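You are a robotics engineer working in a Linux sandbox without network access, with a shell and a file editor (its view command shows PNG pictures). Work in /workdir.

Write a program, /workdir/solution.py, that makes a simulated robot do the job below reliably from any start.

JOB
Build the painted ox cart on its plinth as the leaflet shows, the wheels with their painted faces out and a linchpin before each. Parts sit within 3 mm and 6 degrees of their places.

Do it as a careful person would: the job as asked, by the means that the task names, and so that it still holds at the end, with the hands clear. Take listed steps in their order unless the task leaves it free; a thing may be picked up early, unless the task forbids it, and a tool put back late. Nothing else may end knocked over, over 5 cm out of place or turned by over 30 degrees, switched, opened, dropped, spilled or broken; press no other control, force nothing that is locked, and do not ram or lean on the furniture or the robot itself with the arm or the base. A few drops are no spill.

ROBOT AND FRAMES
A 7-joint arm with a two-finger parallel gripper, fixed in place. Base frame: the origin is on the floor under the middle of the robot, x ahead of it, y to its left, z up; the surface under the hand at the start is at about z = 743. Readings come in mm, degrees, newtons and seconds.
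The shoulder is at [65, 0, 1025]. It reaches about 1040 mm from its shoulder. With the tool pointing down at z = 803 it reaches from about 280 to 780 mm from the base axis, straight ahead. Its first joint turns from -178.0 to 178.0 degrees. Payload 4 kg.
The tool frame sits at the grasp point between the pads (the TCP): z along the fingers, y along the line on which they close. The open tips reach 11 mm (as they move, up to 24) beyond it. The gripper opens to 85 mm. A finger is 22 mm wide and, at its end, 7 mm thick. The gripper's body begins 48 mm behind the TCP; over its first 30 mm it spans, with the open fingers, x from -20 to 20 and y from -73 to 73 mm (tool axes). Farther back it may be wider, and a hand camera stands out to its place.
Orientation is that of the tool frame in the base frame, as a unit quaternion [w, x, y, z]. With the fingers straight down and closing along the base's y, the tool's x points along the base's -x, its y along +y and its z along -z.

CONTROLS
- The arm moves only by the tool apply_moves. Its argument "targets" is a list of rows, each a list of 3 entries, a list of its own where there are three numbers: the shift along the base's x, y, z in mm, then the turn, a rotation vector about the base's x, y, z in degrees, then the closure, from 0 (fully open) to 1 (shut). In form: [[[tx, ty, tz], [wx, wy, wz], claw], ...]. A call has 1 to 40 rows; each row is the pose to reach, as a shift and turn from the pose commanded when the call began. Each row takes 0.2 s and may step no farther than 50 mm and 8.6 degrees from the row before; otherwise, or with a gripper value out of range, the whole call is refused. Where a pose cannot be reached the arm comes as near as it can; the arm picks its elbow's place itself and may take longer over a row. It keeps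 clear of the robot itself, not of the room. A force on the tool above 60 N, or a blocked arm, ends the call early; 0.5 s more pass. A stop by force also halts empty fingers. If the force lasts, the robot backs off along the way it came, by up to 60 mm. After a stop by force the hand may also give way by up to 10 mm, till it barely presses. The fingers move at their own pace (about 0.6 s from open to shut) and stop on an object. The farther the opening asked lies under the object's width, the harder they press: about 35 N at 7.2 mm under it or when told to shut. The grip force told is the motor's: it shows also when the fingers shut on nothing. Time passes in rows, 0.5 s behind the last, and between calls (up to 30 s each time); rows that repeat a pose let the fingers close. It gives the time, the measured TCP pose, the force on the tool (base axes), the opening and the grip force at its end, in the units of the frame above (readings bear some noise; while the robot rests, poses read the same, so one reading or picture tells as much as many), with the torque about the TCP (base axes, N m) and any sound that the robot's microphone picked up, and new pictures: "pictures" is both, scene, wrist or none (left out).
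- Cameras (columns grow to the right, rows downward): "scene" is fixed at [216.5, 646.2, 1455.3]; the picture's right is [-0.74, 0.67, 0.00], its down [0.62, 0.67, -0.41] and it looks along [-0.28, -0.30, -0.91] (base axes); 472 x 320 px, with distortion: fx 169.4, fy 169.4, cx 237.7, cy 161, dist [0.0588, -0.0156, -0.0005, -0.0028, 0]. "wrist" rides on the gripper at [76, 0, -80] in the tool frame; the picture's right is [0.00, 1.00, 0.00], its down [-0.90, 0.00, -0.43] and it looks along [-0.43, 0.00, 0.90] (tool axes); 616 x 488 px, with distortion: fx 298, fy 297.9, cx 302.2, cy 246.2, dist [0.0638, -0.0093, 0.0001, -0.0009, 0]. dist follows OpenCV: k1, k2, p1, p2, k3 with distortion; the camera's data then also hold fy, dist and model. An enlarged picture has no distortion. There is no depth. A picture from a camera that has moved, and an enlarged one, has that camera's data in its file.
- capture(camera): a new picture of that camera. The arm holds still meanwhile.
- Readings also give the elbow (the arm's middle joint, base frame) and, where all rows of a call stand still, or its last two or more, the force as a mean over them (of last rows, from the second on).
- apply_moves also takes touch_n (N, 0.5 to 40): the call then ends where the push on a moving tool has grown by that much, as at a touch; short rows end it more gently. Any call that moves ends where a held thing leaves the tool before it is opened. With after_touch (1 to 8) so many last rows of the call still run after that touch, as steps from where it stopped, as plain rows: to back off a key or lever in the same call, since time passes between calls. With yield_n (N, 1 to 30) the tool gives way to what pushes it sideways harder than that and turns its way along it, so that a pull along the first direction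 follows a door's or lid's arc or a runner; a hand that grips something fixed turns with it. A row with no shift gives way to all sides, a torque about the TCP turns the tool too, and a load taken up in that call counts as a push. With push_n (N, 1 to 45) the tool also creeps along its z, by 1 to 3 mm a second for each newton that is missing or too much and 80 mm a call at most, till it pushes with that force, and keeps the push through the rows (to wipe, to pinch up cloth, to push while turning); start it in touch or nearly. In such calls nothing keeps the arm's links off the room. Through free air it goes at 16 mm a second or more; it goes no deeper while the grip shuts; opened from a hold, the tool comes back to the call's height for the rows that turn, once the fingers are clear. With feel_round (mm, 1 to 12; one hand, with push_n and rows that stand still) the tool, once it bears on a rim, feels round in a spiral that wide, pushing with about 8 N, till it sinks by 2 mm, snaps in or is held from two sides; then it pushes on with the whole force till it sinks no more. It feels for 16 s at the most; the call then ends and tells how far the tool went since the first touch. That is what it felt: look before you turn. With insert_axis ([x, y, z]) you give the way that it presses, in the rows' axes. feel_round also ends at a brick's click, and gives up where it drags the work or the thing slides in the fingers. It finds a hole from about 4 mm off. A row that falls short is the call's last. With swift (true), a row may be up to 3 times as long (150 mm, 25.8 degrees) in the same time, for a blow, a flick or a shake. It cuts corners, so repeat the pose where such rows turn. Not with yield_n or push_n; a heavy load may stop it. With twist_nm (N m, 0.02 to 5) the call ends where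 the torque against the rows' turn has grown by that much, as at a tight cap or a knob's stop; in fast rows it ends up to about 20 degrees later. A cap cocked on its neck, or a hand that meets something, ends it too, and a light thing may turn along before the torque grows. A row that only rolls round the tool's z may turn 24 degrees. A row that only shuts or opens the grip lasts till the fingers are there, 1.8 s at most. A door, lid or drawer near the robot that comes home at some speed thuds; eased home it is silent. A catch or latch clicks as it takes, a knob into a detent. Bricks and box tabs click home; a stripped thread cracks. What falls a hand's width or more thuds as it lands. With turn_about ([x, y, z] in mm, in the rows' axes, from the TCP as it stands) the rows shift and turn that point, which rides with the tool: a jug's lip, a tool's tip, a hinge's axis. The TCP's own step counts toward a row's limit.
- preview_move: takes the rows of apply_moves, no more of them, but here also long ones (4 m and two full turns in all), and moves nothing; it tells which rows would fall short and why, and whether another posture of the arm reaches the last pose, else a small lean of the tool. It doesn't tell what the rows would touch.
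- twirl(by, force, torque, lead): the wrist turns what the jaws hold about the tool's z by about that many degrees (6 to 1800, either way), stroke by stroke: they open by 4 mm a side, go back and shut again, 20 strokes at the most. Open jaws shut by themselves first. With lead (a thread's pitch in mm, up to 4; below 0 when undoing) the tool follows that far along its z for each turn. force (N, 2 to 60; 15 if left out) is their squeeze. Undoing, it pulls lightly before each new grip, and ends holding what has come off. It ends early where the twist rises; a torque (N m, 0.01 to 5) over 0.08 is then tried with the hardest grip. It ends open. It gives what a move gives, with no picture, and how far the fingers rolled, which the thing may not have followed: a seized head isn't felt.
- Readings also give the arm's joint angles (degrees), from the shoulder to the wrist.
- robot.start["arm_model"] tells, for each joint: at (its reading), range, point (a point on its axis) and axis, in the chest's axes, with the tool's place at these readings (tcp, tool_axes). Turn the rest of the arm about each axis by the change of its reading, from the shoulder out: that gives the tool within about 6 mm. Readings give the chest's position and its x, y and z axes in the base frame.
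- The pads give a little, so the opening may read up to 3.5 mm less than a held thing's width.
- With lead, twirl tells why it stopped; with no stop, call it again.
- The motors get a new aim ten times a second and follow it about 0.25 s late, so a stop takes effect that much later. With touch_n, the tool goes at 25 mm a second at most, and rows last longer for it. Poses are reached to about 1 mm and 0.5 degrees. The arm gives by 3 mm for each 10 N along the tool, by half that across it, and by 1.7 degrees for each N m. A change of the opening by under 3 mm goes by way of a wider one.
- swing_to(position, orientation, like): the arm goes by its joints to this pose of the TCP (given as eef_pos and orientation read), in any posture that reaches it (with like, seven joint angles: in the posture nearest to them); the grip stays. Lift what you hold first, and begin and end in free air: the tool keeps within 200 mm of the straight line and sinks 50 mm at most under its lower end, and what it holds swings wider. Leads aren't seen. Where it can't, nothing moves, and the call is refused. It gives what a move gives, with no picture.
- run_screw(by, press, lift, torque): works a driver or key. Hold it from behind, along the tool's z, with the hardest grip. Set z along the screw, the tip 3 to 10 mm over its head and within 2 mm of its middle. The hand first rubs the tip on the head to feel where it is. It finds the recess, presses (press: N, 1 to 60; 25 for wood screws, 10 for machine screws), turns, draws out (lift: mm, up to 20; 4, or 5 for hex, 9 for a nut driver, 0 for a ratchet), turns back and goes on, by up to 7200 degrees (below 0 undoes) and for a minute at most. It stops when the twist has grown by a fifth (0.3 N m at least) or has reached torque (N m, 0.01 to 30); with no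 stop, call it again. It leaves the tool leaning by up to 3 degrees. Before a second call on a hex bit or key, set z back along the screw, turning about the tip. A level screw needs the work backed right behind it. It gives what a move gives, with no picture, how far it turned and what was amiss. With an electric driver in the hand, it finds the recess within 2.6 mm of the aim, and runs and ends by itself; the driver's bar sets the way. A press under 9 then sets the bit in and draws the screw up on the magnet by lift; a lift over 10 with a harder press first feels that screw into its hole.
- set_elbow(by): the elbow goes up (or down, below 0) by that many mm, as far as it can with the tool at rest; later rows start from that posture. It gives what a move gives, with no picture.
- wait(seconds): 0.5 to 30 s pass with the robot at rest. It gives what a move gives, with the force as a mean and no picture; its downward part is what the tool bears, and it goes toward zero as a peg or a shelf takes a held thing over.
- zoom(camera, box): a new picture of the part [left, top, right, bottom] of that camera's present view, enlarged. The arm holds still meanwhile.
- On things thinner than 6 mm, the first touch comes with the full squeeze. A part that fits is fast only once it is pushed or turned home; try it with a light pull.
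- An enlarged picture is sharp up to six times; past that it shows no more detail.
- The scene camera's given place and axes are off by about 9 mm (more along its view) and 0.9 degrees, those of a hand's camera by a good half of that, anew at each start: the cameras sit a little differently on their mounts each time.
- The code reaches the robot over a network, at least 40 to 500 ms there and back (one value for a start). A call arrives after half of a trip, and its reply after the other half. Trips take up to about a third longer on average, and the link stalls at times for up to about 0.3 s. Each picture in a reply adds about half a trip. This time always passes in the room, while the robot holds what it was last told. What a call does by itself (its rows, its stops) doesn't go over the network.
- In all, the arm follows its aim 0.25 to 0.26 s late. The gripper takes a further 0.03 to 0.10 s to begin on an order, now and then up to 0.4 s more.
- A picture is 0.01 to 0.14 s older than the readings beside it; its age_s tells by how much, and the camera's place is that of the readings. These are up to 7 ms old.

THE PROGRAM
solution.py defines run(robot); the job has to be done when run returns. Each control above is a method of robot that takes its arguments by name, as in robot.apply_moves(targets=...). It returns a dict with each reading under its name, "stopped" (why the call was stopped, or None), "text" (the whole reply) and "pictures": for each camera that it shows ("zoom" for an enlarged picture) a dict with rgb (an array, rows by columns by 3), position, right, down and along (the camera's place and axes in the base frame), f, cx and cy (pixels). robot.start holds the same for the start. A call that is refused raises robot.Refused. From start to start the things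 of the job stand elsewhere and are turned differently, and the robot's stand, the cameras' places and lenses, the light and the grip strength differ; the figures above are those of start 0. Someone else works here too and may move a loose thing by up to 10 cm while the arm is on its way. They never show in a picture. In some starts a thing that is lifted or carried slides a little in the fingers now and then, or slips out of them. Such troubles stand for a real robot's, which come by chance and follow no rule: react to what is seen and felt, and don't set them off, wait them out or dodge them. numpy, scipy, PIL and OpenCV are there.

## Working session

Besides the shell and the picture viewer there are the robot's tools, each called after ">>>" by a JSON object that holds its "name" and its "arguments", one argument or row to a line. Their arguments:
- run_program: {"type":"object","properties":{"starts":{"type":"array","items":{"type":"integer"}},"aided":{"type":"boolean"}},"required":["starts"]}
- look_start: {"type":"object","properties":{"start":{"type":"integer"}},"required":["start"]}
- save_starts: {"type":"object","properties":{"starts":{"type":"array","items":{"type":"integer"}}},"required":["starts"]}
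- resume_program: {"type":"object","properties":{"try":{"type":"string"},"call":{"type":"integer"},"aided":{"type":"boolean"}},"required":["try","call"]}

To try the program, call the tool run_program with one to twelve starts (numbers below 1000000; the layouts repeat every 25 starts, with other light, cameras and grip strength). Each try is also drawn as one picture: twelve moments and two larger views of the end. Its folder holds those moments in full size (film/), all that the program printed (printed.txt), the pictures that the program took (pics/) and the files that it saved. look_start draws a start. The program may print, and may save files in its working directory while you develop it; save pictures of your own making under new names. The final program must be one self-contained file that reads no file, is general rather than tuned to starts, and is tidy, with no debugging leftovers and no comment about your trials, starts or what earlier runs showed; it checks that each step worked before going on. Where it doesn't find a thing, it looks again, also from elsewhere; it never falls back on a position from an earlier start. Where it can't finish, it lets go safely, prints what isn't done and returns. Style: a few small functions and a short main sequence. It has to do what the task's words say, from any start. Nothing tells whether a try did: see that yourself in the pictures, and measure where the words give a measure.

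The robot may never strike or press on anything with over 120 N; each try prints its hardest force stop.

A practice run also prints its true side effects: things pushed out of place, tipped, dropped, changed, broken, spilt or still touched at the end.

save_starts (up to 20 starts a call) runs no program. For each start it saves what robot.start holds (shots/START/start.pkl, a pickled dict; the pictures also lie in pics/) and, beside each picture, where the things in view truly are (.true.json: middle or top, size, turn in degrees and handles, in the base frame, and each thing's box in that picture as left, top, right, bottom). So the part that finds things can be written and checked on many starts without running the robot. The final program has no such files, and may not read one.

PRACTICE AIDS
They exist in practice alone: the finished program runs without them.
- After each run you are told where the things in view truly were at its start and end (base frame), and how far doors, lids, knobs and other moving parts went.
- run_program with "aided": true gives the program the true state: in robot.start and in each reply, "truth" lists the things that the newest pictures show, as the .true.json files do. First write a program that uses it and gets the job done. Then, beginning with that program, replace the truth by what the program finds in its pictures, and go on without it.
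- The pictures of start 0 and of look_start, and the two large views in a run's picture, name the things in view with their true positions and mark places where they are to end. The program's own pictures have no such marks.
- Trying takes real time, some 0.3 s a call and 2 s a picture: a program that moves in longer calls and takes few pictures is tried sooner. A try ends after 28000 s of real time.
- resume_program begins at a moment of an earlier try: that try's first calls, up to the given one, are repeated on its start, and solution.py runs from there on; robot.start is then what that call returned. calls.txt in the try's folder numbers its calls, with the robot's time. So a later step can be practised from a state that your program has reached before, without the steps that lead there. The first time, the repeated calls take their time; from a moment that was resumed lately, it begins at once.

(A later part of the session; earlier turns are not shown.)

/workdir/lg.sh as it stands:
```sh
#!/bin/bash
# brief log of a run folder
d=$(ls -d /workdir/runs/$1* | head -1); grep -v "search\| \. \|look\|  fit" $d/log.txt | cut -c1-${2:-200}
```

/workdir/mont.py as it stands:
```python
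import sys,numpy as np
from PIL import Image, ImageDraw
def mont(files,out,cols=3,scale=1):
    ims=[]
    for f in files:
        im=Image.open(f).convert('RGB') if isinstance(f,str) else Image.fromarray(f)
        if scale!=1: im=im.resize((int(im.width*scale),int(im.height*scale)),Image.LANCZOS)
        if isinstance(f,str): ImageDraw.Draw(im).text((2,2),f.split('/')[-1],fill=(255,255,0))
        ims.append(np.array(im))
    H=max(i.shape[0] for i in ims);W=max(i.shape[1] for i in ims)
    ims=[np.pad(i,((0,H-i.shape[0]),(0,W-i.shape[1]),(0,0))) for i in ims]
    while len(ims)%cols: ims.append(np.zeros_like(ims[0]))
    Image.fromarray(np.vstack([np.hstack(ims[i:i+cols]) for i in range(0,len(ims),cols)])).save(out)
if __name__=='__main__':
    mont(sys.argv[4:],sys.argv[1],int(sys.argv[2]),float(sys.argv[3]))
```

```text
Not done: stake, stake, stake, stake, long board, long board, short board, short board, yoke.

start 10: the program ran to its end; ended at 2687 s after 1298 calls; force stops 0; side effects: none; picture: runs/024_start10/film.png
truly, at the start (base frame, mm): cart plinth middle [470.0, 349.0, 805.0], turned -52.0 degrees; cart axle middle [655.0, 258.0, 760.0], turned 45.0 degrees; cart pole middle [572.0, 241.0, 750.0], turned -40.0 degrees; cart bed middle [740.0, 91.0, 768.0], turned -65.0 degrees; cart wheel middle [245.0, 373.0, 804.0], turned 140.0 degrees; cart wheel middle [539.0, 95.0, 804.0], turned 140.0 degrees; linchpin middle [340.0, 528.0, 749.0], turned 114.0 degrees; linchpin middle [347.0, 448.0, 749.0], turned 175.0 degrees; grooved stake middle [94.0, 460.0, 796.0], turned -43.0 degrees; grooved stake middle [126.0, 495.0, 796.0], turned -43.0 degrees; grooved stake middle [129.0, 428.0, 796.0], turned -43.0 degrees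; grooved stake middle [161.0, 463.0, 796.0], turned -43.0 degrees; long cart board middle [264.0, 646.0, 778.0], turned -39.0 degrees; short cart board middle [209.0, 577.0, 778.0], turned -39.0 degrees; long cart board middle [291.0, 680.0, 778.0], turned -39.0 degrees; short cart board middle [236.0, 612.0, 778.0], turned -39.0 degrees
truly, at the end (base frame, mm): cart plinth middle [470.0, 349.0, 805.0], turned -52.0 degrees; cart axle middle [531.0, 397.0, 827.0], turned 128.0 degrees; cart pole middle [466.0, 346.0, 837.0], turned -52.0 degrees; cart bed middle [530.0, 397.0, 869.0], turned 128.0 degrees; cart wheel middle [490.0, 450.0, 819.0], turned 38.0 degrees; cart wheel middle [572.0, 344.0, 819.0], turned -142.0 degrees; linchpin middle [480.0, 464.0, 827.0], turned 53.0 degrees; linchpin middle [582.0, 331.0, 827.0], turned -155.0 degrees; grooved stake middle [448.0, 390.0, 887.0], turned 39.0 degrees; grooved stake middle [503.0, 317.0, 888.0], turned -52.0 degrees; grooved stake middle [614.0, 405.0, 887.0], turned 38.0 degrees; grooved stake middle [557.0, 475.0, 887.0], turned -52.0 degrees; long cart board middle [560.0, 363.0, 906.0], turned 37.0 degrees; short cart board middle [209.0, 577.0, 778.0], turned -39.0 degrees; long cart board middle [546.0, 372.0, 887.0], turned -151.0 degrees; short cart board middle [236.0, 612.0, 778.0], turned -39.0 degrees
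Looking for the pole.
Setback: forced.
Looking for the bed.
Setback: forced.
Looking for the stake.
Setback: forced.
Looking for the stake.
Setback: forced.
Looking for the stake.
Setback: a part slipped out of the fingers.
Looking for the stake.
Setback: forced.
Looking for the long board.
Setback: forced.
Looking for the long board.
Setback: the long board was not found.
Looking for the long board.
Setback: the long board was not found.
Looking for the long board.
Setback: the long board was not found.
Looking for the long board.
Setback: the long board was not found.
Looking for the long board.
Looking for the long board.
Looking for the long board.
Looking for the long board.
Looking for the long board.
Looking for the long board.
Looking for the long board.
Looking for the long board.
Looking for the long board.
Looking for the long board.
Not done: long board, long board, short board, short board, yoke.

start 11: the program ran to its end; ended at 2498 s after 1024 calls; force stops 0; side effects: none; picture: runs/024_start11/film.png
truly, at the start (base frame, mm): cart plinth middle [434.0, 342.0, 805.0], turned 132.0 degrees; cart axle middle [674.0, 280.0, 760.0], turned -137.0 degrees; cart pole middle [521.0, 245.0, 750.0], turned -45.0 degrees; cart bed middle [636.0, -15.0, 768.0], turned -80.0 degrees; cart wheel middle [170.0, 362.0, 804.0], turned 126.0 degrees; cart wheel middle [533.0, 115.0, 804.0], turned 128.0 degrees; linchpin middle [287.0, 399.0, 749.0], turned -179.0 degrees; linchpin middle [-10.0, 550.0, 749.0], turned 123.0 degrees; grooved stake middle [23.0, 481.0, 796.0], turned -53.0 degrees; grooved stake middle [61.0, 511.0, 796.0], turned -53.0 degrees; grooved stake middle [52.0, 443.0, 796.0], turned -53.0 degrees; grooved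 stake middle [90.0, 472.0, 796.0], turned -53.0 degrees; long cart board middle [211.0, 631.0, 778.0], turned -68.0 degrees; short cart board middle [130.0, 598.0, 778.0], turned -68.0 degrees; long cart board middle [252.0, 647.0, 778.0], turned -68.0 degrees; short cart board middle [170.0, 614.0, 778.0], turned -68.0 degrees
truly, at the end (base frame, mm): cart plinth middle [343.0, 300.0, 805.0], turned 133.0 degrees; cart pole middle [347.0, 304.0, 837.0], turned 133.0 degrees; cart bed middle [287.0, 247.0, 869.0], turned -47.0 degrees; cart wheel middle [332.0, 198.0, 819.0], turned -137.0 degrees; cart wheel middle [242.0, 296.0, 819.0], turned -138.0 degrees; grooved stake middle [368.0, 260.0, 887.0], turned 133.0 degrees; grooved stake middle [267.0, 167.0, 887.0], turned 133.0 degrees; grooved stake middle [307.0, 327.0, 887.0], turned -47.0 degrees; grooved stake middle [206.0, 233.0, 887.0], turned 131.0 degrees; long cart board middle [257.0, 280.0, 890.0], turned -137.0 degrees; short cart board middle [131.0, 598.0, 778.0], turned -68.0 degrees; long cart board middle [254.0, 645.0, 778.0], turned -68.0 degrees; short cart board middle [172.0, 615.0, 778.0], turned -68.0 degrees; ox yoke middle [414.0, 553.0, 755.0], turned 10.0 degrees; leaflet middle [798.0, 465.0, 876.0], turned -45.0 degrees
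Setback: forced.
Looking for the bed.
Setback: forced.
Looking for the stake.
Setback: forced.
Looking for the stake.
Setback: forced.
Looking for the stake.
Setback: forced.
Looking for the long board.
Setback: forced.
Looking for the long board.
Setback: there is no grip that brings the long board to its seat.
Looking for the long board.
A view is left out: there is no clear way for the hand.
Setback: the long board was not found.
Looking for the long board.
Setback: there is no grip that brings the long board to its seat.
Looking for the long board.
A view is left out: there is no clear way for the hand.
Setback: the long board was not found.
Looking for the long board.
A view is left out: there is no clear way for the hand.
Setback: the long board was not found.
Looking for the long board.
A view is left out: there is no clear way for the hand.
Setback: the long board was not found.
Looking for the long board.
Setback: there is no grip that brings the long board to its seat.
Looking for the long board.
A view is left out: there is no clear way for the hand.
Setback: the long board was not found.
Looking for the long board.
A view is left out: there is no clear way for the hand.
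Setback: there is no grip that brings the long board to its seat.
Looking for the long board.
A view is left out: there is no clear way for the hand.
Setback: the long board was not found.
Looking for the long board.
A view is left out: there is no clear way for the hand.
Setback: the long board was not found.
Looking for the long board.
Setback: there is no grip that brings the long board to its seat.
Looking for the long board.
Setback: there is no grip that brings the long board to its seat.
Looking for the long board.
A view is left out: there is no clear way for the hand.
Setback: the long board was not found.
Looking for the long board.
Setback: there is no grip that brings the long board to its seat.
Looking for the long board.
A view is left out: there is no clear way for the hand.
Setback: the long board was not found.
Not done: long board, short board, short board, yoke.

start 14: the program ran to its end; ended at 2144 s after 829 calls; force stops 0; side effects: none; picture: runs/024_start14/film.png
truly, at the start (base frame, mm): cart plinth middle [402.0, 298.0, 805.0], turned 134.0 degrees; cart axle middle [657.0, 178.0, 760.0], turned 54.0 degrees; cart pole middle [510.0, 155.0, 750.0], turned -35.0 degrees; cart bed middle [769.0, 71.0, 768.0], turned 137.0 degrees; cart wheel middle [268.0, 368.0, 804.0], turned 131.0 degrees; cart wheel middle [536.0, 33.0, 804.0], turned 158.0 degrees; linchpin middle [176.0, 673.0, 749.0], turned 19.0 degrees; linchpin middle [325.0, 683.0, 749.0], turned 27.0 degrees; grooved stake middle [80.0, 470.0, 796.0], turned -54.0 degrees; grooved stake middle [119.0, 498.0, 796.0], turned -54.0 degrees; grooved stake middle [107.0, 431.0, 796.0], turned -54.0 degrees; grooved stake middle [147.0, 459.0, 796.0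], turned -54.0 degrees; long cart board middle [270.0, 573.0, 778.0], turned -52.0 degrees; short cart board middle [201.0, 519.0, 778.0], turned -52.0 degrees; long cart board middle [304.0, 601.0, 778.0], turned -52.0 degrees; short cart board middle [235.0, 546.0, 778.0], turned -52.0 degrees
truly, at the end (base frame, mm): cart plinth middle [396.0, 281.0, 805.0], turned 134.0 degrees; cart axle middle [341.0, 227.0, 827.0], turned -46.0 degrees; cart pole middle [400.0, 284.0, 837.0], turned 134.0 degrees; cart bed middle [341.0, 227.0, 869.0], turned -46.0 degrees; cart wheel middle [387.0, 179.0, 819.0], turned -137.0 degrees; cart wheel middle [294.0, 276.0, 819.0], turned -138.0 degrees; linchpin middle [282.0, 288.0, 827.0], turned 37.0 degrees; grooved stake middle [303.0, 333.0, 752.0], turned -47.0 degrees; grooved stake middle [322.0, 147.0, 887.0], turned 134.0 degrees; grooved stake middle [260.0, 212.0, 887.0], turned 134.0 degrees; grooved stake middle [359.0, 307.0, 887.0], turned -46.0 degrees; long cart board middle [270.0, 573.0, 778.0], turned -52.0 degrees; short cart board middle [201.0, 519.0, 778.0], turned -52.0 degrees; long cart board middle [304.0, 601.0, 778.0], turned -52.0 degrees; short cart board middle [235.0, 546.0, 778.0], turned -52.0 degrees; ox yoke middle [487.0, 595.0, 755.0], turned -25.0 degrees
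rced.
Looking for the bed.
Setback: forced.
Looking for the stake.
Setback: forced.
Looking for the stake.
Setback: forced.
Looking for the stake.
A view is left out: there is no clear way for the hand.
Setback: the stake is not where it was.
Looking for the stake.
Setback: there is no grip that brings the stake to its seat.
Looking for the stake.
A view is left out: there is no clear way for the hand.
Setback: there is no grip that brings the stake to its seat.
Looking for the stake.
A view is left out: there is no clear way for the hand.
Setback: there is no grip that brings the stake to its seat.
Looking for the stake.
A view is left out: there is no clear way for the hand.
Setback: there is no grip that brings the stake to its seat.
Looking for the stake.
A view is left out: there is no clear way for the hand.
Setback: there is no grip that brings the stake to its seat.
Looking for the stake.
A view is left out: there is no clear way for the hand.
Setback: there is no grip that brings the stake to its seat.
Looking for the stake.
A view is left out: there is no clear way for the hand.
Setback: there is no grip that brings the stake to its seat.
Looking for the stake.
A view is left out: there is no clear way for the hand.
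Setback: there is no grip that brings the stake to its seat.
Looking for the stake.
A view is left out: there is no clear way for the hand.
Setback: there is no grip that brings the stake to its seat.
Looking for the stake.
A view is left out: there is no clear way for the hand.
Setback: there is no grip that brings the stake to its seat.
Looking for the stake.
A view is left out: there is no clear way for the hand.
Setback: there is no grip that brings the stake to its seat.
Looking for the stake.
A view is left out: there is no clear way for the hand.
Setback: there is no grip that brings the stake to its seat.
Looking for the stake.
A view is left out: there is no clear way for the hand.
Setback: there is no grip that brings the stake to its seat.
Looking for the stake.
A view is left out: there is no clear way for the hand.
Setback: there is no grip that brings the stake to its seat.
Looking for the stake.
A view is left out: there is no clear way for the hand.
Setback: there is no grip that brings the stake to its seat.
Looking for the stake.
A view is left out: there is no clear way for the hand.
Setback: there is no grip that brings the stake to its seat.
Not done: stake, long board, long board, short board, short board, yoke.

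start 18: the program ran to its end; ended at 2184 s after 1024 calls; force stops 0; side effects: none; picture: runs/024_start18/film.png
truly, at the start (base frame, mm): cart plinth middle [431.0, 357.0, 805.0], turned -51.0 degrees; cart axle middle [615.0, 241.0, 760.0], turned 49.0 degrees; cart pole middle [520.0, 241.0, 750.0], turned -44.0 degrees; cart bed middle [698.0, 182.0, 768.0], turned -49.0 degrees; cart wheel middle [234.0, 409.0, 804.0], turned 116.0 degrees; cart wheel middle [486.0, 85.0, 804.0], turned 126.0 degrees; linchpin middle [161.0, 344.0, 749.0], turned -39.0 degrees; linchpin middle [28.0, 578.0, 749.0], turned -87.0 degrees; grooved stake middle [53.0, 497.0, 796.0], turned -39.0 degrees; grooved stake middle [83.0, 534.0, 796.0], turned -39.0 degrees; grooved stake middle [90.0, 466.0, 796.0], turned -39.0 degrees; grooved stake middle [121.0, 504.0, 796.0], turned -39.0 degrees; long cart board middle [240.0, 657.0, 778.0], turned -32.0 degrees; short cart board middle [194.0, 582.0, 778.0], turned -32.0 degrees; long cart board middle [263.0, 694.0, 778.0], turned -32.0 degrees; short cart board middle [217.0, 619.0, 778.0], turned -32.0 degrees
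truly, at the end (base frame, mm): cart plinth middle [431.0, 357.0, 805.0], turned -51.0 degrees; cart axle middle [491.0, 406.0, 827.0], turned -51.0 degrees; cart pole middle [427.0, 354.0, 837.0], turned -51.0 degrees; cart bed middle [491.0, 406.0, 869.0], turned 129.0 degrees; cart wheel middle [448.0, 458.0, 819.0], turned -142.0 degrees; linchpin middle [438.0, 471.0, 827.0], turned 41.0 degrees; grooved stake middle [466.0, 327.0, 887.0], turned -51.0 degrees; grooved stake middle [409.0, 397.0, 887.0], turned 129.0 degrees; long cart board middle [519.0, 371.0, 890.0], turned 40.0 degrees; short cart board middle [194.0, 583.0, 778.0], turned -32.0 degrees; long cart board middle [280.0, 721.0, 758.0], turned -32.0 degrees; short cart board middle [217.0, 620.0, 778.0], turned -32.0 degrees; ox yoke middle [449.0, 576.0, 755.0], turned 56.0 degrees; board rack middle [229.0, 639.0, 752.0], turned -32.0 degrees; wood wax tin lid middle [474.0, 743.0, 770.0], turned -45.0 degrees; wood wax tin middle [474.0, 743.0, 758.0], turned -45.0 degrees
Setback: a part slipped out of the fingers.
Looking for the pole.
Setback: forced.
Looking for the bed.
Setback: forced.
Looking for the stake.
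Setback: forced.
Looking for the stake.
Setback: forced.
Looking for the stake.
Setback: forced.
Looking for the stake.
Setback: forced.
Looking for the long board.
Setback: forced.
Looking for the long board.
Setback: there is no grip that brings the long board to its seat.
Looking for the long board.
Setback: there is no grip that brings the long board to its seat.
Looking for the long board.
Setback: there is no grip that brings the long board to its seat.
Looking for the long board.
Setback: there is no grip that brings the long board to its seat.
Looking for the long board.
Setback: there is no grip that brings the long board to its seat.
Looking for the long board.
Setback: there is no grip that brings the long board to its seat.
Looking for the long board.
Setback: there is no grip that brings the long board to its seat.
Looking for the long board.
Setback: there is no grip that brings the long board to its seat.
Looking for the long board.
Setback: there is no grip that brings the long board to its seat.
Looking for the long board.
Setback: there is no grip that brings the long board to its seat.
Looking for the long board.
Setback: there is no grip that brings the long board to its seat.
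Looking for the long board.
Setback: there is no grip that brings the long board to its seat.
Looking for the long board.
Setback: there is no grip that brings the long board to its seat.
Looking for the long board.
Setback: there is no grip that brings the long board to its seat.
Looking for the long board.
Setback: there is no grip that brings the long board to its seat.
Looking for the long board.
Setback: there is no grip that brings the long board to its seat.
Not done: long board, short board, short board, yoke.

start 19: the program ran to its end; ended at 2553 s after 1017 calls; force stops 0; side effects: none; picture: runs/024_start19/film.png
truly, at the start (base frame, mm): cart plinth middle [398.0, 286.0, 805.0], turned 135.0 degrees; cart axle middle [661.0, 213.0, 760.0], turned 47.0 degrees; cart pole middle [577.0, 233.0, 750.0], turned -32.0 degrees; cart bed middle [786.0, 31.0, 768.0], turned -31.0 degrees; cart wheel middle [230.0, 321.0, 804.0], turned 135.0 degrees; cart wheel middle [540.0, 9.0, 804.0], turned 133.0 degrees; linchpin middle [140.0, 340.0, 749.0], turned -141.0 degrees; linchpin middle [91.0, 573.0, 749.0], turned -100.0 degrees; grooved stake middle [102.0, 468.0, 796.0], turned -27.0 degrees; grooved stake middle [124.0, 511.0, 796.0], turned -27.0 degrees; grooved stake middle [145.0, 446.0, 796.0], turned -27.0 degrees; grooved stake middle [166.0, 489.0, 796.0], turned -27.0 degrees; long cart board middle [325.0, 584.0, 778.0], turned -36.0 degrees; short cart board middle [273.0, 512.0, 778.0], turned -36.0 degrees; long cart board middle [350.0, 620.0, 778.0], turned -36.0 degrees; short cart board middle [299.0, 548.0, 778.0], turned -36.0 degrees
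truly, at the end (base frame, mm): cart plinth middle [398.0, 286.0, 805.0], turned 135.0 degrees; cart pole middle [402.0, 290.0, 837.0], turned 135.0 degrees; cart bed middle [343.0, 232.0, 869.0], turned 135.0 degrees; cart wheel middle [391.0, 184.0, 819.0], turned -136.0 degrees; cart wheel middle [296.0, 279.0, 819.0], turned 46.0 degrees; grooved stake middle [360.0, 312.0, 887.0], turned 135.0 degrees; grooved stake middle [327.0, 151.0, 887.0], turned -135.0 degrees; grooved stake middle [424.0, 249.0, 887.0], turned -135.0 degrees; short cart board middle [273.0, 512.0, 778.0], turned -36.0 degrees; long cart board middle [361.0, 634.0, 763.0], turned -36.0 degrees; short cart board middle [298.0, 547.0, 778.0], turned -36.0 degrees; ox yoke middle [558.0, 538.0, 755.0], turned -113.0 degrees; board rack middle [311.0, 565.0, 752.0], turned -36.0 degrees; wood wax tin lid middle [509.0, 707.0, 770.0], turned -45.0 degrees; wood wax tin middle [509.0, 707.0, 758.0], turned -45.0 degrees; peg block middle [155.0, 467.0, 756.0], turned -27.0 degrees
Setback: forced.
Looking for the bed.
Setback: forced.
Looking for the stake.
Setback: forced.
Looking for the stake.
Setback: forced.
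Looking for the stake.
Setback: forced.
Looking for the long board.
Setback: forced.
Looking for the long board.
Setback: there is no grip that brings the long board to its seat.
Looking for the long board.
Setback: there is no grip that brings the long board to its seat.
Looking for the long board.
Setback: there is no grip that brings the long board to its seat.
Looking for the long board.
Setback: there is no grip that brings the long board to its seat.
Looking for the long board.
Setback: there is no grip that brings the long board to its seat.
Looking for the long board.
Setback: there is no grip that brings the long board to its seat.
Looking for the long board.
Setback: there is no grip that brings the long board to its seat.
Looking for the long board.
Setback: there is no grip that brings the long board to its seat.
Looking for the long board.
Setback: there is no grip that brings the long board to its seat.
Looking for the long board.
Setback: there is no grip that brings the long board to its seat.
Looking for the long board.
Setback: there is no grip that brings the long board to its seat.
Looking for the long board.
Setback: there is no grip that brings the long board to its seat.
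Looking for the long board.
Setback: there is no grip that brings the long board to its seat.
Looking for the long board.
Setback: there is no grip that brings the long board to its seat.
Looking for the long board.
Setback: there is no grip that brings the long board to its seat.
Looking for the long board.
Setback: there is no grip that brings the long board to its seat.
Not done: long board, short board, short board, yoke.

start 20: the program ran to its end; ended at 2506 s after 1133 calls; force stops 0; side effects: none; picture: runs/024_start20/film.png
truly, at the start (base frame, mm): cart plinth middle [486.0, 24.0, 805.0], turned -91.0 degrees; cart axle middle [571.0, -202.0, 760.0], turned 6.0 degrees; cart pole middle [500.0, -127.0, 750.0], turned -82.0 degrees; cart bed middle [641.0, -367.0, 768.0], turned 27.0 degrees; cart wheel middle [330.0, 185.0, 804.0], turned 95.0 degrees; cart wheel middle [327.0, -213.0, 804.0], turned 88.0 degrees; linchpin middle [372.0, 457.0, 749.0], turned 73.0 degrees; linchpin middle [307.0, 452.0, 749.0], turned -70.0 degrees; grooved stake middle [346.0, 360.0, 796.0], turned -89.0 degrees; grooved stake middle [394.0, 361.0, 796.0], turned -89.0 degrees; grooved stake middle [347.0, 312.0, 796.0], turned -89.0 degrees; grooved stake middle [395.0, 313.0, 796.0], turned -89.0 degrees; long cart board middle [552.0, 310.0, 778.0], turned -82.0 degrees; short cart board middle [465.0, 298.0, 778.0], turned -82.0 degrees; long cart board middle [596.0, 317.0, 778.0], turned -82.0 degrees; short cart board middle [509.0, 304.0, 778.0], turned -82.0 degrees
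truly, at the end (base frame, mm): cart plinth middle [487.0, 25.0, 805.0], turned -91.0 degrees; cart axle middle [564.0, 24.0, 827.0], turned -91.0 degrees; cart pole middle [482.0, 25.0, 837.0], turned -91.0 degrees; cart bed middle [564.0, 24.0, 869.0], turned -92.0 degrees; cart wheel middle [565.0, 92.0, 819.0], turned -2.0 degrees; cart wheel middle [562.0, -44.0, 819.0], turned -2.0 degrees; linchpin middle [566.0, 108.0, 827.0], turned 1.0 degrees; linchpin middle [561.0, -60.0, 827.0], turned -180.0 degrees; grooved stake middle [493.0, -18.0, 887.0], turned -2.0 degrees; grooved stake middle [497.0, 72.0, 887.0], turned -2.0 degrees; grooved stake middle [635.0, 66.0, 887.0], turned -92.0 degrees; grooved stake middle [631.0, -23.0, 887.0], turned 178.0 degrees; long cart board middle [563.0, -20.0, 890.0], turned -2.0 degrees; short cart board middle [465.0, 298.0, 778.0], turned -82.0 degrees; long cart board middle [563.0, -9.0, 890.0], turned -2.0 degrees; short cart board middle [508.0, 304.0, 778.0], turned -82.0 degrees
Setback: forced.
Looking for the bed.
Setback: forced.
Looking for the stake.
Setback: there is no clear way for the hand.
Setback: there is no clear way for the hand.
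Setback: there is no clear way for the hand.
Setback: there is no clear way for the hand.
Setback: forced.
Looking for the stake.
Setback: there is no clear way for the hand.
Setback: there is no clear way for the hand.
Setback: forced.
Looking for the stake.
Setback: forced.
Looking for the long board.
Setback: forced.
Looking for the long board.
Setback: the fingers did not get hold of the long board.
Looking for the long board.
Setback: the fingers did not get hold of the long board.
Looking for the long board.
Setback: the fingers did not get hold of the long board.
Looking for the long board.
Setback: the fingers did not get hold of the long board.
Looking for the long board.
Setback: the fingers did not get hold of the long board.
Looking for the long board.
Setback: the fingers did not get hold of the long board.
Looking for the long board.
Setback: the fingers did not get hold of the long board.
Looking for the long board.
Setback: the fingers did not get hold of the long board.
Looking for the long board.
Setback: the fingers did not get hold of the long board.
Looking for the long board.
Setback: the fingers did not get hold of the long board.
Looking for the long board.
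Setback: the fingers did not get hold of the long board.
Looking for the long board.
Setback: the fingers did not get hold of the long board.
Looking for the long board.
Setback: the fingers did not get hold of the long board.
Looking for the long board.
Setback: the fingers did not get hold of the long board.
Looking for the long board.
Setback: the fingers did not get hold of the long board.
Not done: long board, short board, short board, yoke.

start 21: the program ran to its end; ended at 1636 s after 692 calls; force stops 0; side effects: none; picture: runs/024_start21/film.png
truly, at the start (base frame, mm): cart plinth middle [423.0, 356.0, 805.0], turned -41.0 degrees; cart axle middle [653.0, 278.0, 760.0], turned 24.0 degrees; cart pole middle [556.0, 302.0, 750.0], turned -42.0 degrees; cart bed middle [783.0, 159.0, 768.0], turned 160.0 degrees; cart wheel middle [280.0, 442.0, 804.0], turned 147.0 degrees; cart wheel middle [527.0, 117.0, 804.0], turned 163.0 degrees; linchpin middle [401.0, 567.0, 749.0], turned 140.0 degrees; linchpin middle [347.0, 514.0, 749.0], turned -33.0 degrees; grooved stake middle [33.0, 532.0, 796.0], turned -42.0 degrees; grooved stake middle [65.0, 568.0, 796.0], turned -42.0 degrees; grooved stake middle [69.0, 500.0, 796.0], turned -42.0 degrees; grooved stake middle [101.0, 535.0, 796.0], turned -42.0 degrees; long cart board middle [260.0, 654.0, 778.0], turned -48.0 degrees; short cart board middle [195.0, 595.0, 778.0], turned -48.0 degrees; long cart board middle [292.0, 684.0, 778.0], turned -48.0 degrees; short cart board middle [227.0, 625.0, 778.0], turned -48.0 degrees
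truly, at the end (base frame, mm): cart plinth middle [422.0, 359.0, 805.0], turned -40.0 degrees; cart axle middle [472.0, 417.0, 827.0], turned -40.0 degrees; cart pole middle [419.0, 355.0, 837.0], turned -40.0 degrees; cart bed middle [472.0, 418.0, 869.0], turned 140.0 degrees; cart wheel middle [421.0, 461.0, 819.0], turned 50.0 degrees; cart wheel middle [523.0, 374.0, 819.0], turned 48.0 degrees; linchpin middle [361.0, 620.0, 749.0], turned -88.0 degrees; grooved stake middle [33.0, 532.0, 796.0], turned -42.0 degrees; grooved stake middle [65.0, 568.0, 796.0], turned -42.0 degrees; grooved stake middle [69.0, 500.0, 796.0], turned -42.0 degrees; grooved stake middle [101.0, 535.0, 796.0], turned -42.0 degrees; long cart board middle [260.0, 654.0, 778.0], turned -48.0 degrees; short cart board middle [195.0, 595.0, 778.0], turned -48.0 degrees; long cart board middle [292.0, 684.0, 778.0], turned -48.0 degrees; short cart board middle [227.0, 625.0, 778.0], turned -48.0 degrees; ox yoke middle [516.0, 584.0, 755.0], turned 112.0 degrees
Looking for the pole.
Setback: a part slipped out of the fingers.
Looking for the bed.
Setback: the plinth is not where it was.
Looking for the plinth.
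Setback: the wheel is not where it was.
Looking for the wheel.
Setback: the linchpin is not where it was.
Looking for the linchpin.
Setback: there is no grip that brings the linchpin to its seat.
Looking for the linchpin.
Setback: there is no grip that brings the linchpin to its seat.
Looking for the linchpin.
Setback: there is no grip that brings the linchpin to its seat.
Looking for the linchpin.
Setback: there is no grip that brings the linchpin to its seat.
Looking for the linchpin.
Setback: there is no grip that brings the linchpin to its seat.
Looking for the linchpin.
Setback: there is no grip that brings the linchpin to its seat.
Looking for the linchpin.
Setback: there is no grip that brings the linchpin to its seat.
Looking for the linchpin.
Setback: there is no grip that brings the linchpin to its seat.
Looking for the linchpin.
Setback: there is no grip that brings the linchpin to its seat.
Looking for the linchpin.
Setback: there is no grip that brings the linchpin to its seat.
Looking for the linchpin.
Setback: there is no grip that brings the linchpin to its seat.
Looking for the linchpin.
Setback: there is no grip that brings the linchpin to its seat.
Looking for the linchpin.
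Setback: there is no grip that brings the linchpin to its seat.
Looking for the linchpin.
Setback: there is no grip that brings the linchpin to its seat.
Looking for the linchpin.
Setback: there is no grip that brings the linchpin to its seat.
Not done: linchpin, stake, stake, stake, stake, long board, long board, short board, short board, yoke.

start 22: the program ran to its end; ended at 3069 s after 1173 calls; force stops 0; side effects: none; picture: runs/024_start22/film.png
truly, at the start (base frame, mm): cart plinth middle [466.0, 12.0, 805.0], turned 95.0 degrees; cart axle middle [575.0, -213.0, 760.0], turned 7.0 degrees; cart pole middle [499.0, -137.0, 750.0], turned -89.0 degrees; cart bed middle [587.0, -347.0, 768.0], turned 171.0 degrees; cart wheel middle [380.0, 168.0, 804.0], turned 87.0 degrees; cart wheel middle [383.0, -256.0, 804.0], turned 85.0 degrees; linchpin middle [410.0, 457.0, 749.0], turned 117.0 degrees; linchpin middle [430.0, 236.0, 749.0], turned -112.0 degrees; grooved stake middle [363.0, 395.0, 796.0], turned -96.0 degrees; grooved stake middle [411.0, 389.0, 796.0], turned -96.0 degrees; grooved stake middle [358.0, 347.0, 796.0], turned -96.0 degrees; grooved stake middle [406.0, 342.0, 796.0], turned -96.0 degrees; long cart board middle [682.0, 312.0, 778.0], turned -108.0 degrees; short cart board middle [598.0, 338.0, 778.0], turned -108.0 degrees; long cart board middle [724.0, 299.0, 778.0], turned -108.0 degrees; short cart board middle [640.0, 325.0, 778.0], turned -108.0 degrees
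truly, at the end (base frame, mm): cart plinth middle [449.0, -3.0, 805.0], turned 95.0 degrees; cart pole middle [455.0, -3.0, 837.0], turned 95.0 degrees; cart bed middle [372.0, -9.0, 869.0], turned -85.0 degrees; cart wheel middle [378.0, -77.0, 819.0], turned 6.0 degrees; grooved stake middle [437.0, 42.0, 887.0], turned 95.0 degrees; grooved stake middle [445.0, -48.0, 887.0], turned 95.0 degrees; grooved stake middle [308.0, -60.0, 887.0], turned -85.0 degrees; grooved stake middle [300.0, 30.0, 887.0], turned 95.0 degrees; long cart board middle [369.0, 35.0, 890.0], turned 5.0 degrees; short cart board middle [598.0, 335.0, 778.0], turned -106.0 degrees; long cart board middle [687.0, 312.0, 812.0], turned -16.0 degrees; short cart board middle [640.0, 322.0, 778.0], turned -106.0 degrees; ox yoke middle [729.0, 153.0, 755.0], turned 3.0 degrees; board rack middle [662.0, 315.0, 752.0], turned -106.0 degrees; peg block middle [379.0, 344.0, 756.0], turned -95.0 degrees; wheel rest middle [380.0, 165.0, 755.0], turned -93.0 degrees
Setback: the bed is not where it was.
Looking for the bed.
Setback: forced.
Looking for the bed.
Setback: the plinth is not where it was.
Looking for the plinth.
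Setback: forced.
Looking for the stake.
Setback: forced.
Looking for the stake.
Setback: forced.
Looking for the stake.
Setback: forced.
Looking for the long board.
Setback: forced.
Looking for the long board.
Setback: there is no place for the long board as it is held.
Setback: there is no place for the long board as it is held.
Setback: there is no place for the long board as it is held.
Setback: there is no place for the long board as it is held.
Looking for the long board.
Setback: the long board is not where it was.
Looking for the long board.
Setback: the long board is not where it was.
Looking for the long board.
Setback: the long board is not where it was.
Looking for the long board.
A view is left out: there is no clear way for the hand.
Setback: the long board is not where it was.
Looking for the long board.
Setback: the long board is not where it was.
Looking for the long board.
Setback: the long board is not where it was.
Looking for the long board.
A view is left out: there is no clear way for the hand.
Setback: the long board is not where it was.
Looking for the long board.
A view is left out: there is no clear way for the hand.
Setback: the long board is not where it was.
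Looking for the long board.
Looking for the long board.
Setback: the fingers did not get hold of the long board.
Looking for the long board.
Setback: the fingers did not get hold of the long board.
Not done: long board, short board, short board, yoke.

start 23: the program ran to its end; ended at 2320 s after 862 calls; force stops 0; side effects: none; picture: runs/024_start23/film.png
truly, at the start (base frame, mm): cart plinth middle [454.0, -128.0, 805.0], turned -87.0 degrees; cart axle middle [527.0, -382.0, 760.0], turned -12.0 degrees; cart pole middle [512.0, -278.0, 750.0], turned -93.0 degrees; cart bed middle [542.0, -521.0, 768.0], turned -129.0 degrees; cart wheel middle [342.0, 47.0, 804.0], turned 109.0 degrees; cart wheel middle [344.0, -409.0, 804.0], turned 83.0 degrees; linchpin middle [676.0, -45.0, 749.0], turned 143.0 degrees; linchpin middle [370.0, 310.0, 749.0], turned -177.0 degrees; grooved stake middle [322.0, 230.0, 796.0], turned -87.0 degrees; grooved stake middle [370.0, 233.0, 796.0], turned -87.0 degrees; grooved stake middle [324.0, 182.0, 796.0], turned -87.0 degrees; grooved stake middle [372.0, 185.0, 796.0], turned -87.0 degrees; long cart board middle [541.0, 160.0, 778.0], turned -80.0 degrees; short cart board middle [454.0, 146.0, 778.0], turned -80.0 degrees; long cart board middle [584.0, 168.0, 778.0], turned -80.0 degrees; short cart board middle [497.0, 153.0, 778.0], turned -80.0 degrees
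truly, at the end (base frame, mm): cart plinth middle [454.0, -128.0, 805.0], turned -87.0 degrees; cart axle middle [531.0, -124.0, 827.0], turned -86.0 degrees; cart pole middle [449.0, -129.0, 837.0], turned -86.0 degrees; cart bed middle [531.0, -124.0, 869.0], turned 94.0 degrees; cart wheel middle [527.0, -57.0, 819.0], turned -176.0 degrees; linchpin middle [525.0, -40.0, 827.0], turned -2.0 degrees; grooved stake middle [459.0, -84.0, 887.0], turned 94.0 degrees; grooved stake middle [597.0, -74.0, 887.0], turned -86.0 degrees; grooved stake middle [465.0, -174.0, 887.0], turned 94.0 degrees; grooved stake middle [603.0, -164.0, 887.0], turned -86.0 degrees; long cart board middle [534.0, -169.0, 890.0], turned 4.0 degrees; short cart board middle [454.0, 146.0, 778.0], turned -80.0 degrees; long cart board middle [526.0, -17.0, 757.0], turned -177.0 degrees; short cart board middle [497.0, 153.0, 778.0], turned -80.0 degrees; ox yoke middle [686.0, 200.0, 755.0], turned -119.0 degrees; board rack middle [519.0, 157.0, 752.0], turned -80.0 degrees
or the stake.
Setback: forced.
Looking for the stake.
Setback: forced.
Looking for the stake.
Setback: forced.
Looking for the stake.
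Setback: forced.
Looking for the long board.
Setback: forced.
Looking for the long board.
A view is left out: there is no clear way for the hand.
Setback: there is no grip that brings the long board to its seat.
Looking for the long board.
A view is left out: there is no clear way for the hand.
Setback: there is no grip that brings the long board to its seat.
Looking for the long board.
A view is left out: there is no clear way for the hand.
Setback: there is no grip that brings the long board to its seat.
Looking for the long board.
A view is left out: there is no clear way for the hand.
Setback: there is no grip that brings the long board to its seat.
Looking for the long board.
A view is left out: there is no clear way for the hand.
Setback: there is no grip that brings the long board to its seat.
Looking for the long board.
A view is left out: there is no clear way for the hand.
Setback: there is no grip that brings the long board to its seat.
Looking for the long board.
A view is left out: there is no clear way for the hand.
Setback: there is no grip that brings the long board to its seat.
Looking for the long board.
A view is left out: there is no clear way for the hand.
Setback: there is no grip that brings the long board to its seat.
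Looking for the long board.
A view is left out: there is no clear way for the hand.
Setback: there is no grip that brings the long board to its seat.
Looking for the long board.
A view is left out: there is no clear way for the hand.
Setback: there is no grip that brings the long board to its seat.
Looking for the long board.
A view is left out: there is no clear way for the hand.
Setback: there is no grip that brings the long board to its seat.
Looking for the long board.
A view is left out: there is no clear way for the hand.
Setback: there is no grip that brings the long board to its seat.
Looking for the long board.
A view is left out: there is no clear way for the hand.
Setback: there is no grip that brings the long board to its seat.
Looking for the long board.
A view is left out: there is no clear way for the hand.
Setback: there is no grip that brings the long board to its seat.
Looking for the long board.
A view is left out: there is no clear way for the hand.
Setback: there is no grip that brings the long board to its seat.
Not done: long board, short board, short board, yoke.
```

```bash
cd /workdir && grep -c . runs/024_start21/log.txt && ./lg.sh 024_start21 170 | grep -v "held " | sed -n 3,50p
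```

```text
1055
 108.4 c29  plan axle 0.00 [653.9 278.3 774.2 | 180.0 0.0 24.5] lean 0.00 20 36 [0.0 0.0 0.0 | 0.0 0.0 0.0] 0
 147.7 c51       TEXT time: 147.7 / eef_pos: [474.8, 413.5, 842.6] / orientation: [-0.004, 0.938, -0.345, 0.001] / ft_force: [0.2, 0.1, 2.0] / mean force: [-0.17, -0.06, 
 147.7 c52  gap 44.02 -1.20 [0.3 0.1 -1.2 | 0.4 -1.0 0.5] [-0.87 -0.01  1.89 -0.06  1.05  0.01] True
 169.2 c64  confirm 0.94 [-1.0 -0.9 -1.1 | -0.0 0.2 0.5] axle
 169.2 c64  plan pole 0.14 [594.4 343.1 770.2 | 180.0 0.0 47.7] lean 0.00 16 32 [0.0 0.0 0.0 | 0.0 0.0 0.0] 0
 199.3 c83  gap 6.63 6.63 [0.7 -0.1 5.8 | -0.4 -0.2 0.5] [ 0.24  0.9   0.35  0.25 -0.42  0.23] True
 213.1 c92  confirm 0.37 [1.7 -0.6 -0.6 | -0.8 0.1 1.2] pole
 213.1 c92  PRINT Looking for the pole.
 230.3 c98  locate pole [32, 33, 34] 0.99 [423.2 353.2 859.4 | -170.7 -0.2 139.7] Terr [1.4 0.3 0.5] tilt 9 t4
 245.3 c104 locate pole [35, 36, 37] 1.00 [423.2 353.0 860.0 | -170.6 -1.4 139.5] Terr [1.4 0.2 1.1] tilt 9 t4
 245.3 c104 plan pole 1.34 [395.7 320.1 876.5 | -178.6 9.4 49.7] lean 9.48 16 32 [0.0 0.0 -0.0 | -0.0 0.0 0.0] 0
 278.9 c123 gap -1.30 -1.30 [-0.1 -0.3 1.4 | -0.1 -0.1 0.0] [-0.    1.03  2.08  0.3   0.01  0.02] True
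 292.9 c132 confirm 0.99 [-0.2 -0.4 0.4 | -0.1 0.3 0.0] pole
 292.9 c132 plan bed 0.74 [775.2 133.7 787.3 | -180.0 10.0 -110.1] lean 10.00 40 56 [0.0 0.0 0.0 | 0.0 0.0 0.0] 0
 319.1 c145 PRINT Setback: a part slipped out of the fingers.
 319.1 c145 DROPPED bed [424.2 460.2 908.8 | 0.2 0.1 -41.7]
 319.1 c145 PRINT Looking for the bed.
 335.6 c152 locate bed [48, 49, 50] 0.89 [384.4 509.4 794.3 | -14.3 -39.6 -14.9] Terr [ 1.   0.4 -0.1] tilt 42 t5
 355.9 c163 locate bed [51, 52, 53] 0.88 [384.5 509.6 794.6 | -14.3 -39.7 -14.9] Terr [1.1 0.5 0.2] tilt 42 t6
 355.9 c163 plan bed 3.31 [360.4 524.5 827.2 | -140.2 -3.3 -107.6] lean 39.92 40 56 [0.0 0.0 0.0 | 0.0 0.0 0.0] 0
 404.9 c185 gap -0.19 -0.19 [-0.1 0.1 -0.2 | 0.3 -0.3 -0.3] [ 0.96  0.78 -0.17 -0.77  0.14  0.05] True
 419.0 c194 confirm 0.88 [-0.3 -0.1 -0.4 | -0.1 -0.0 -0.2] bed
 419.0 c194 plan wheel 0.66 [525.1 117.8 872.4 | 180.0 0.0 72.8] lean 0.00 12 28 [0.0 -0.0 0.0 | 0.0 0.0 -0.0] 0
 459.7 c214 PRINT Setback: the plinth is not where it was.
 459.7 c214 PRINT Looking for the plinth.
 502.4 c233      TEXT time: 502.4 / eef_pos: [542.2, 357.9, 890.5] / orientation: [-0.003, 0.902, 0.432, -0.003] / ft_force: [0.3, 0.4, -0.4] / mean force: [1.57, -0.87, 
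 502.4 c234 gap 37.29 27.77 [27.8 -0.4 0.2 | 0.3 0.2 0.4] [-0.02  0.78  2.68 -0.27  0.48  1.09] True
 505.8 c237 gap 27.89 27.89 [27.9 -0.3 2.9 | 0.3 -0.1 0.3] [-0.01  0.83  0.04 -0.28  0.64  1.07] True
 510.1 c240 gap 21.62 21.62 [21.6 -0.2 -1.0 | 0.5 0.2 0.6] [ 0.    0.69  2.88 -0.26  0.6   0.91] True
 520.8 c244      TEXT time: 520.8 / eef_pos: [520.8, 376.1, 890.9] / orientation: [-0.012, 0.905, 0.424, -0.005] / ft_force: [0.4, 0.3, -0.5] / mean force: [0.74, -0.52, 
 520.8 c245 gap 21.89 -1.43 [-1.4 -0.0 0.1 | 0.5 1.1 -0.1] [-0.02  0.73  3.3  -0.36  0.41  0.96] True
 539.0 c257 confirm 0.73 [-0.6 0.3 0.1 | 0.0 0.0 0.7] wheel
 539.0 c257 plan wheel 0.66 [283.6 440.3 872.4 | 180.0 0.0 56.8] lean 0.00 12 28 [-0.0 0.0 0.0 | 0.0 0.0 -0.0] 0
 544.2 c260 PRINT Setback: the wheel is not where it was.
 544.2 c260 PRINT Looking for the wheel.
 560.8 c267 locate wheel [83, 84, 85] 0.80 [285.1 439.5 806.2 | 0.0 4.5 147.4] Terr [1.6 0.3 1.5] tilt 94 t4
 581.9 c278 locate wheel [86, 87, 88] 0.90 [285.1 439.6 805.4 | 0.0 4.3 147.5] Terr [1.6 0.4 0.7] tilt 94 t5
 581.9 c278 plan wheel 0.69 [275.8 445.5 872.0 | 175.7 -0.0 57.5] lean 4.30 12 28 [0.0 0.0 -0.0 | 0.0 0.0 -0.0] 0
 627.1 c296 gap -0.51 -0.51 [-0.5 0.4 0.1 | -0.0 -0.3 0.1] [-0.02  0.54 -0.06 -0.02  0.    0.43] True
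 644.9 c308 confirm 0.83 [-0.3 0.1 -0.9 | -0.0 0.1 -0.2] wheel
 644.9 c308 plan linchpin 7.12 [338.0 498.4 771.4 | 180.0 -40.0 57.0] lean 40.00 12 28 [0.0 0.0 0.0 | 0.0 0.0 0.0] 0
 689.3 c331 gap -0.35 -0.35 [-0.1 -0.1 -0.3 | 0.2 -0.5 0.0] [ 0.06 -0.01 -1.81 -0.01  0.52  0.  ] True
 711.6 c344 confirm 0.99 [-0.3 -0.1 -0.7 | 0.0 -0.1 -0.2] linchpin
 711.6 c344 plan linchpin 12.19 [409.5 575.1 770.2 | 180.0 0.0 49.8] lean 0.00 12 28 [0.0 0.0 -0.0 | -0.0 0.0 0.0] 144
 721.6 c346 PRINT Setback: the linchpin is not where it was.
 721.6 c346 PRINT Looking for the linchpin.
 737.9 c354 locate linchpin [106, 107, 108] 0.90 [363.5 619.9 749.9 | 177.7 90.0 0.0] Terr [ 1.4 -0.2  0.9] tilt 90 t3
 762.0 c368 locate linchpin [109, 110, 111] 0.94 [363.7 619.8 749.9 | 177.5 90.0 0.0] Terr [ 1.6 -0.3  0.9] tilt 90 t4
```

```bash
cd /workdir && cat dev/util.py dev/shows.py; grep -h " cpu " runs/024*/log.txt | awk '{printf "%s ", $4}'
```

```text
import glob,json,sys,pickle,time,os
import numpy as np
from PIL import Image
np.set_printoptions(suppress=True,precision=2,linewidth=160)
for _f in sorted(glob.glob('/workdir/src/*.py')): exec(compile(open(_f).read(),_f,'exec'))
sys.path.insert(0,'/workdir')
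from mont import mont
def loadpic(f):
    d=json.load(open(f[:-3]+'json')); d={k:(np.array(v) if isinstance(v,list) else v) for k,v in d.items()}; d['rgb']=np.array(Image.open(f).convert('RGB')); return d
CAM0=pose_of([77,0,-82],np.c_[[0,1,0],[-.9023,0,-.431],[-.431,0,.9023]])
def loadview(f,lens,w=85):
    v=View(loadpic(f),lens); v.name=f; v.riders=[Thing('hand',v.reported@inv(CAM0),hand_shape(w))]; return v
def draw(v,things,scene,S=1,crop=None):
    im=cv2.resize(np.clip(v.rgb,0,255).astype(np.uint8),None,fx=S,fy=S,interpolation=cv2.INTER_CUBIC)
    for t in things:
        P,N,a,b=outline(t,v,scene)
        if not len(P): continue
        uv=v.project(put(t.pose,P)); off,w=match_edges(v,uv,N,a,b,3)
        for p,o,ww in zip(uv,off,w):
            c=(0,255,0) if ww>0 and abs(o)<1.2 else (255,255,0) if ww>0 else (255,0,255)
            x,y=((p+.5)*S-.5).round().astype(int); im[y:y+1+(S>1),x:x+1+(S>1)]=c
    return im
def desc(M):
    return '%7.1f %7.1f %6.1f | %6.1f %6.1f %6.1f'%(*M[:3,3],*Rotation.from_matrix(M[:3,:3]).as_euler('xyz',degrees=True))
def loadrec(run):
    d=sorted(glob.glob(f'/workdir/runs/{run}*'))[0]
    return pickle.load(open(d+'/rec.pkl','rb'))
class FakeRobot: start=pickle.load(open('/workdir/shots/0/start.pkl','rb'))
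def bench_at(r):
    b=Bench(FakeRobot); b.groups=[[Thing(*t) for t in g] for g in r['groups']]; b.lens.mount=r['mount']; b.lens.gains=r['gains']
    b.arm.reading=dict(b.arm.reading); b.arm.reading.update(eef_pos=r['tool'][:3,3],orientation=np.roll(Rotation.from_matrix(r['tool'][:3,:3]).as_quat(),1),gripper_width=r['width'])
    if r['held']: b.held=Held(Thing(r['held'],r['tool']@r['in_hand']),r.get('anchor',r['in_hand']),round(r['width']),GRIPPED,[]); b.held.at=r['in_hand']
    return b
def view_at(r,b=None):
    b=b or bench_at(r); p=dict(r['pic']); p['rgb']=cv2.imdecode(p['rgb'],1); return View(p,b.lens,b.load(r['tool']))
from util import *
# python shows.py RUN start/n start/n ... [raw]
ims=[]; raw='raw' in sys.argv; C={}
for a in sys.argv[2:]:
    if '/' not in a: continue
    s,n=a.split('/'); n=int(n)
    if s not in C: C[s]=pickle.load(open(f'/workdir/runs/{sys.argv[1]}_start{s}/rec.pkl','rb'))
    r=C[s][n-1]; b=bench_at(r); v=view_at(r,b); th=b.things
    for things,q in r['fits']:
        for name,P in things:
            c=[t for t in th+v.riders if t.name==name]
            if c: min(c,key=lambda t:length((t.pose-P)[:3,3])).pose=P
    im=draw(v,[] if raw else [t for t in th+v.riders[1:] if t.name!='leaflet'],th,1)
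    cv2.putText(im,a,(5,20),0,.7,(255,255,0),2); ims.append(im)
mont(ims,'../tmp/a.png',3)
488.21 560.78 351.40 464.79 484.21 414.56 362.72 501.46 518.08 785.95 298.44 303.98 
```

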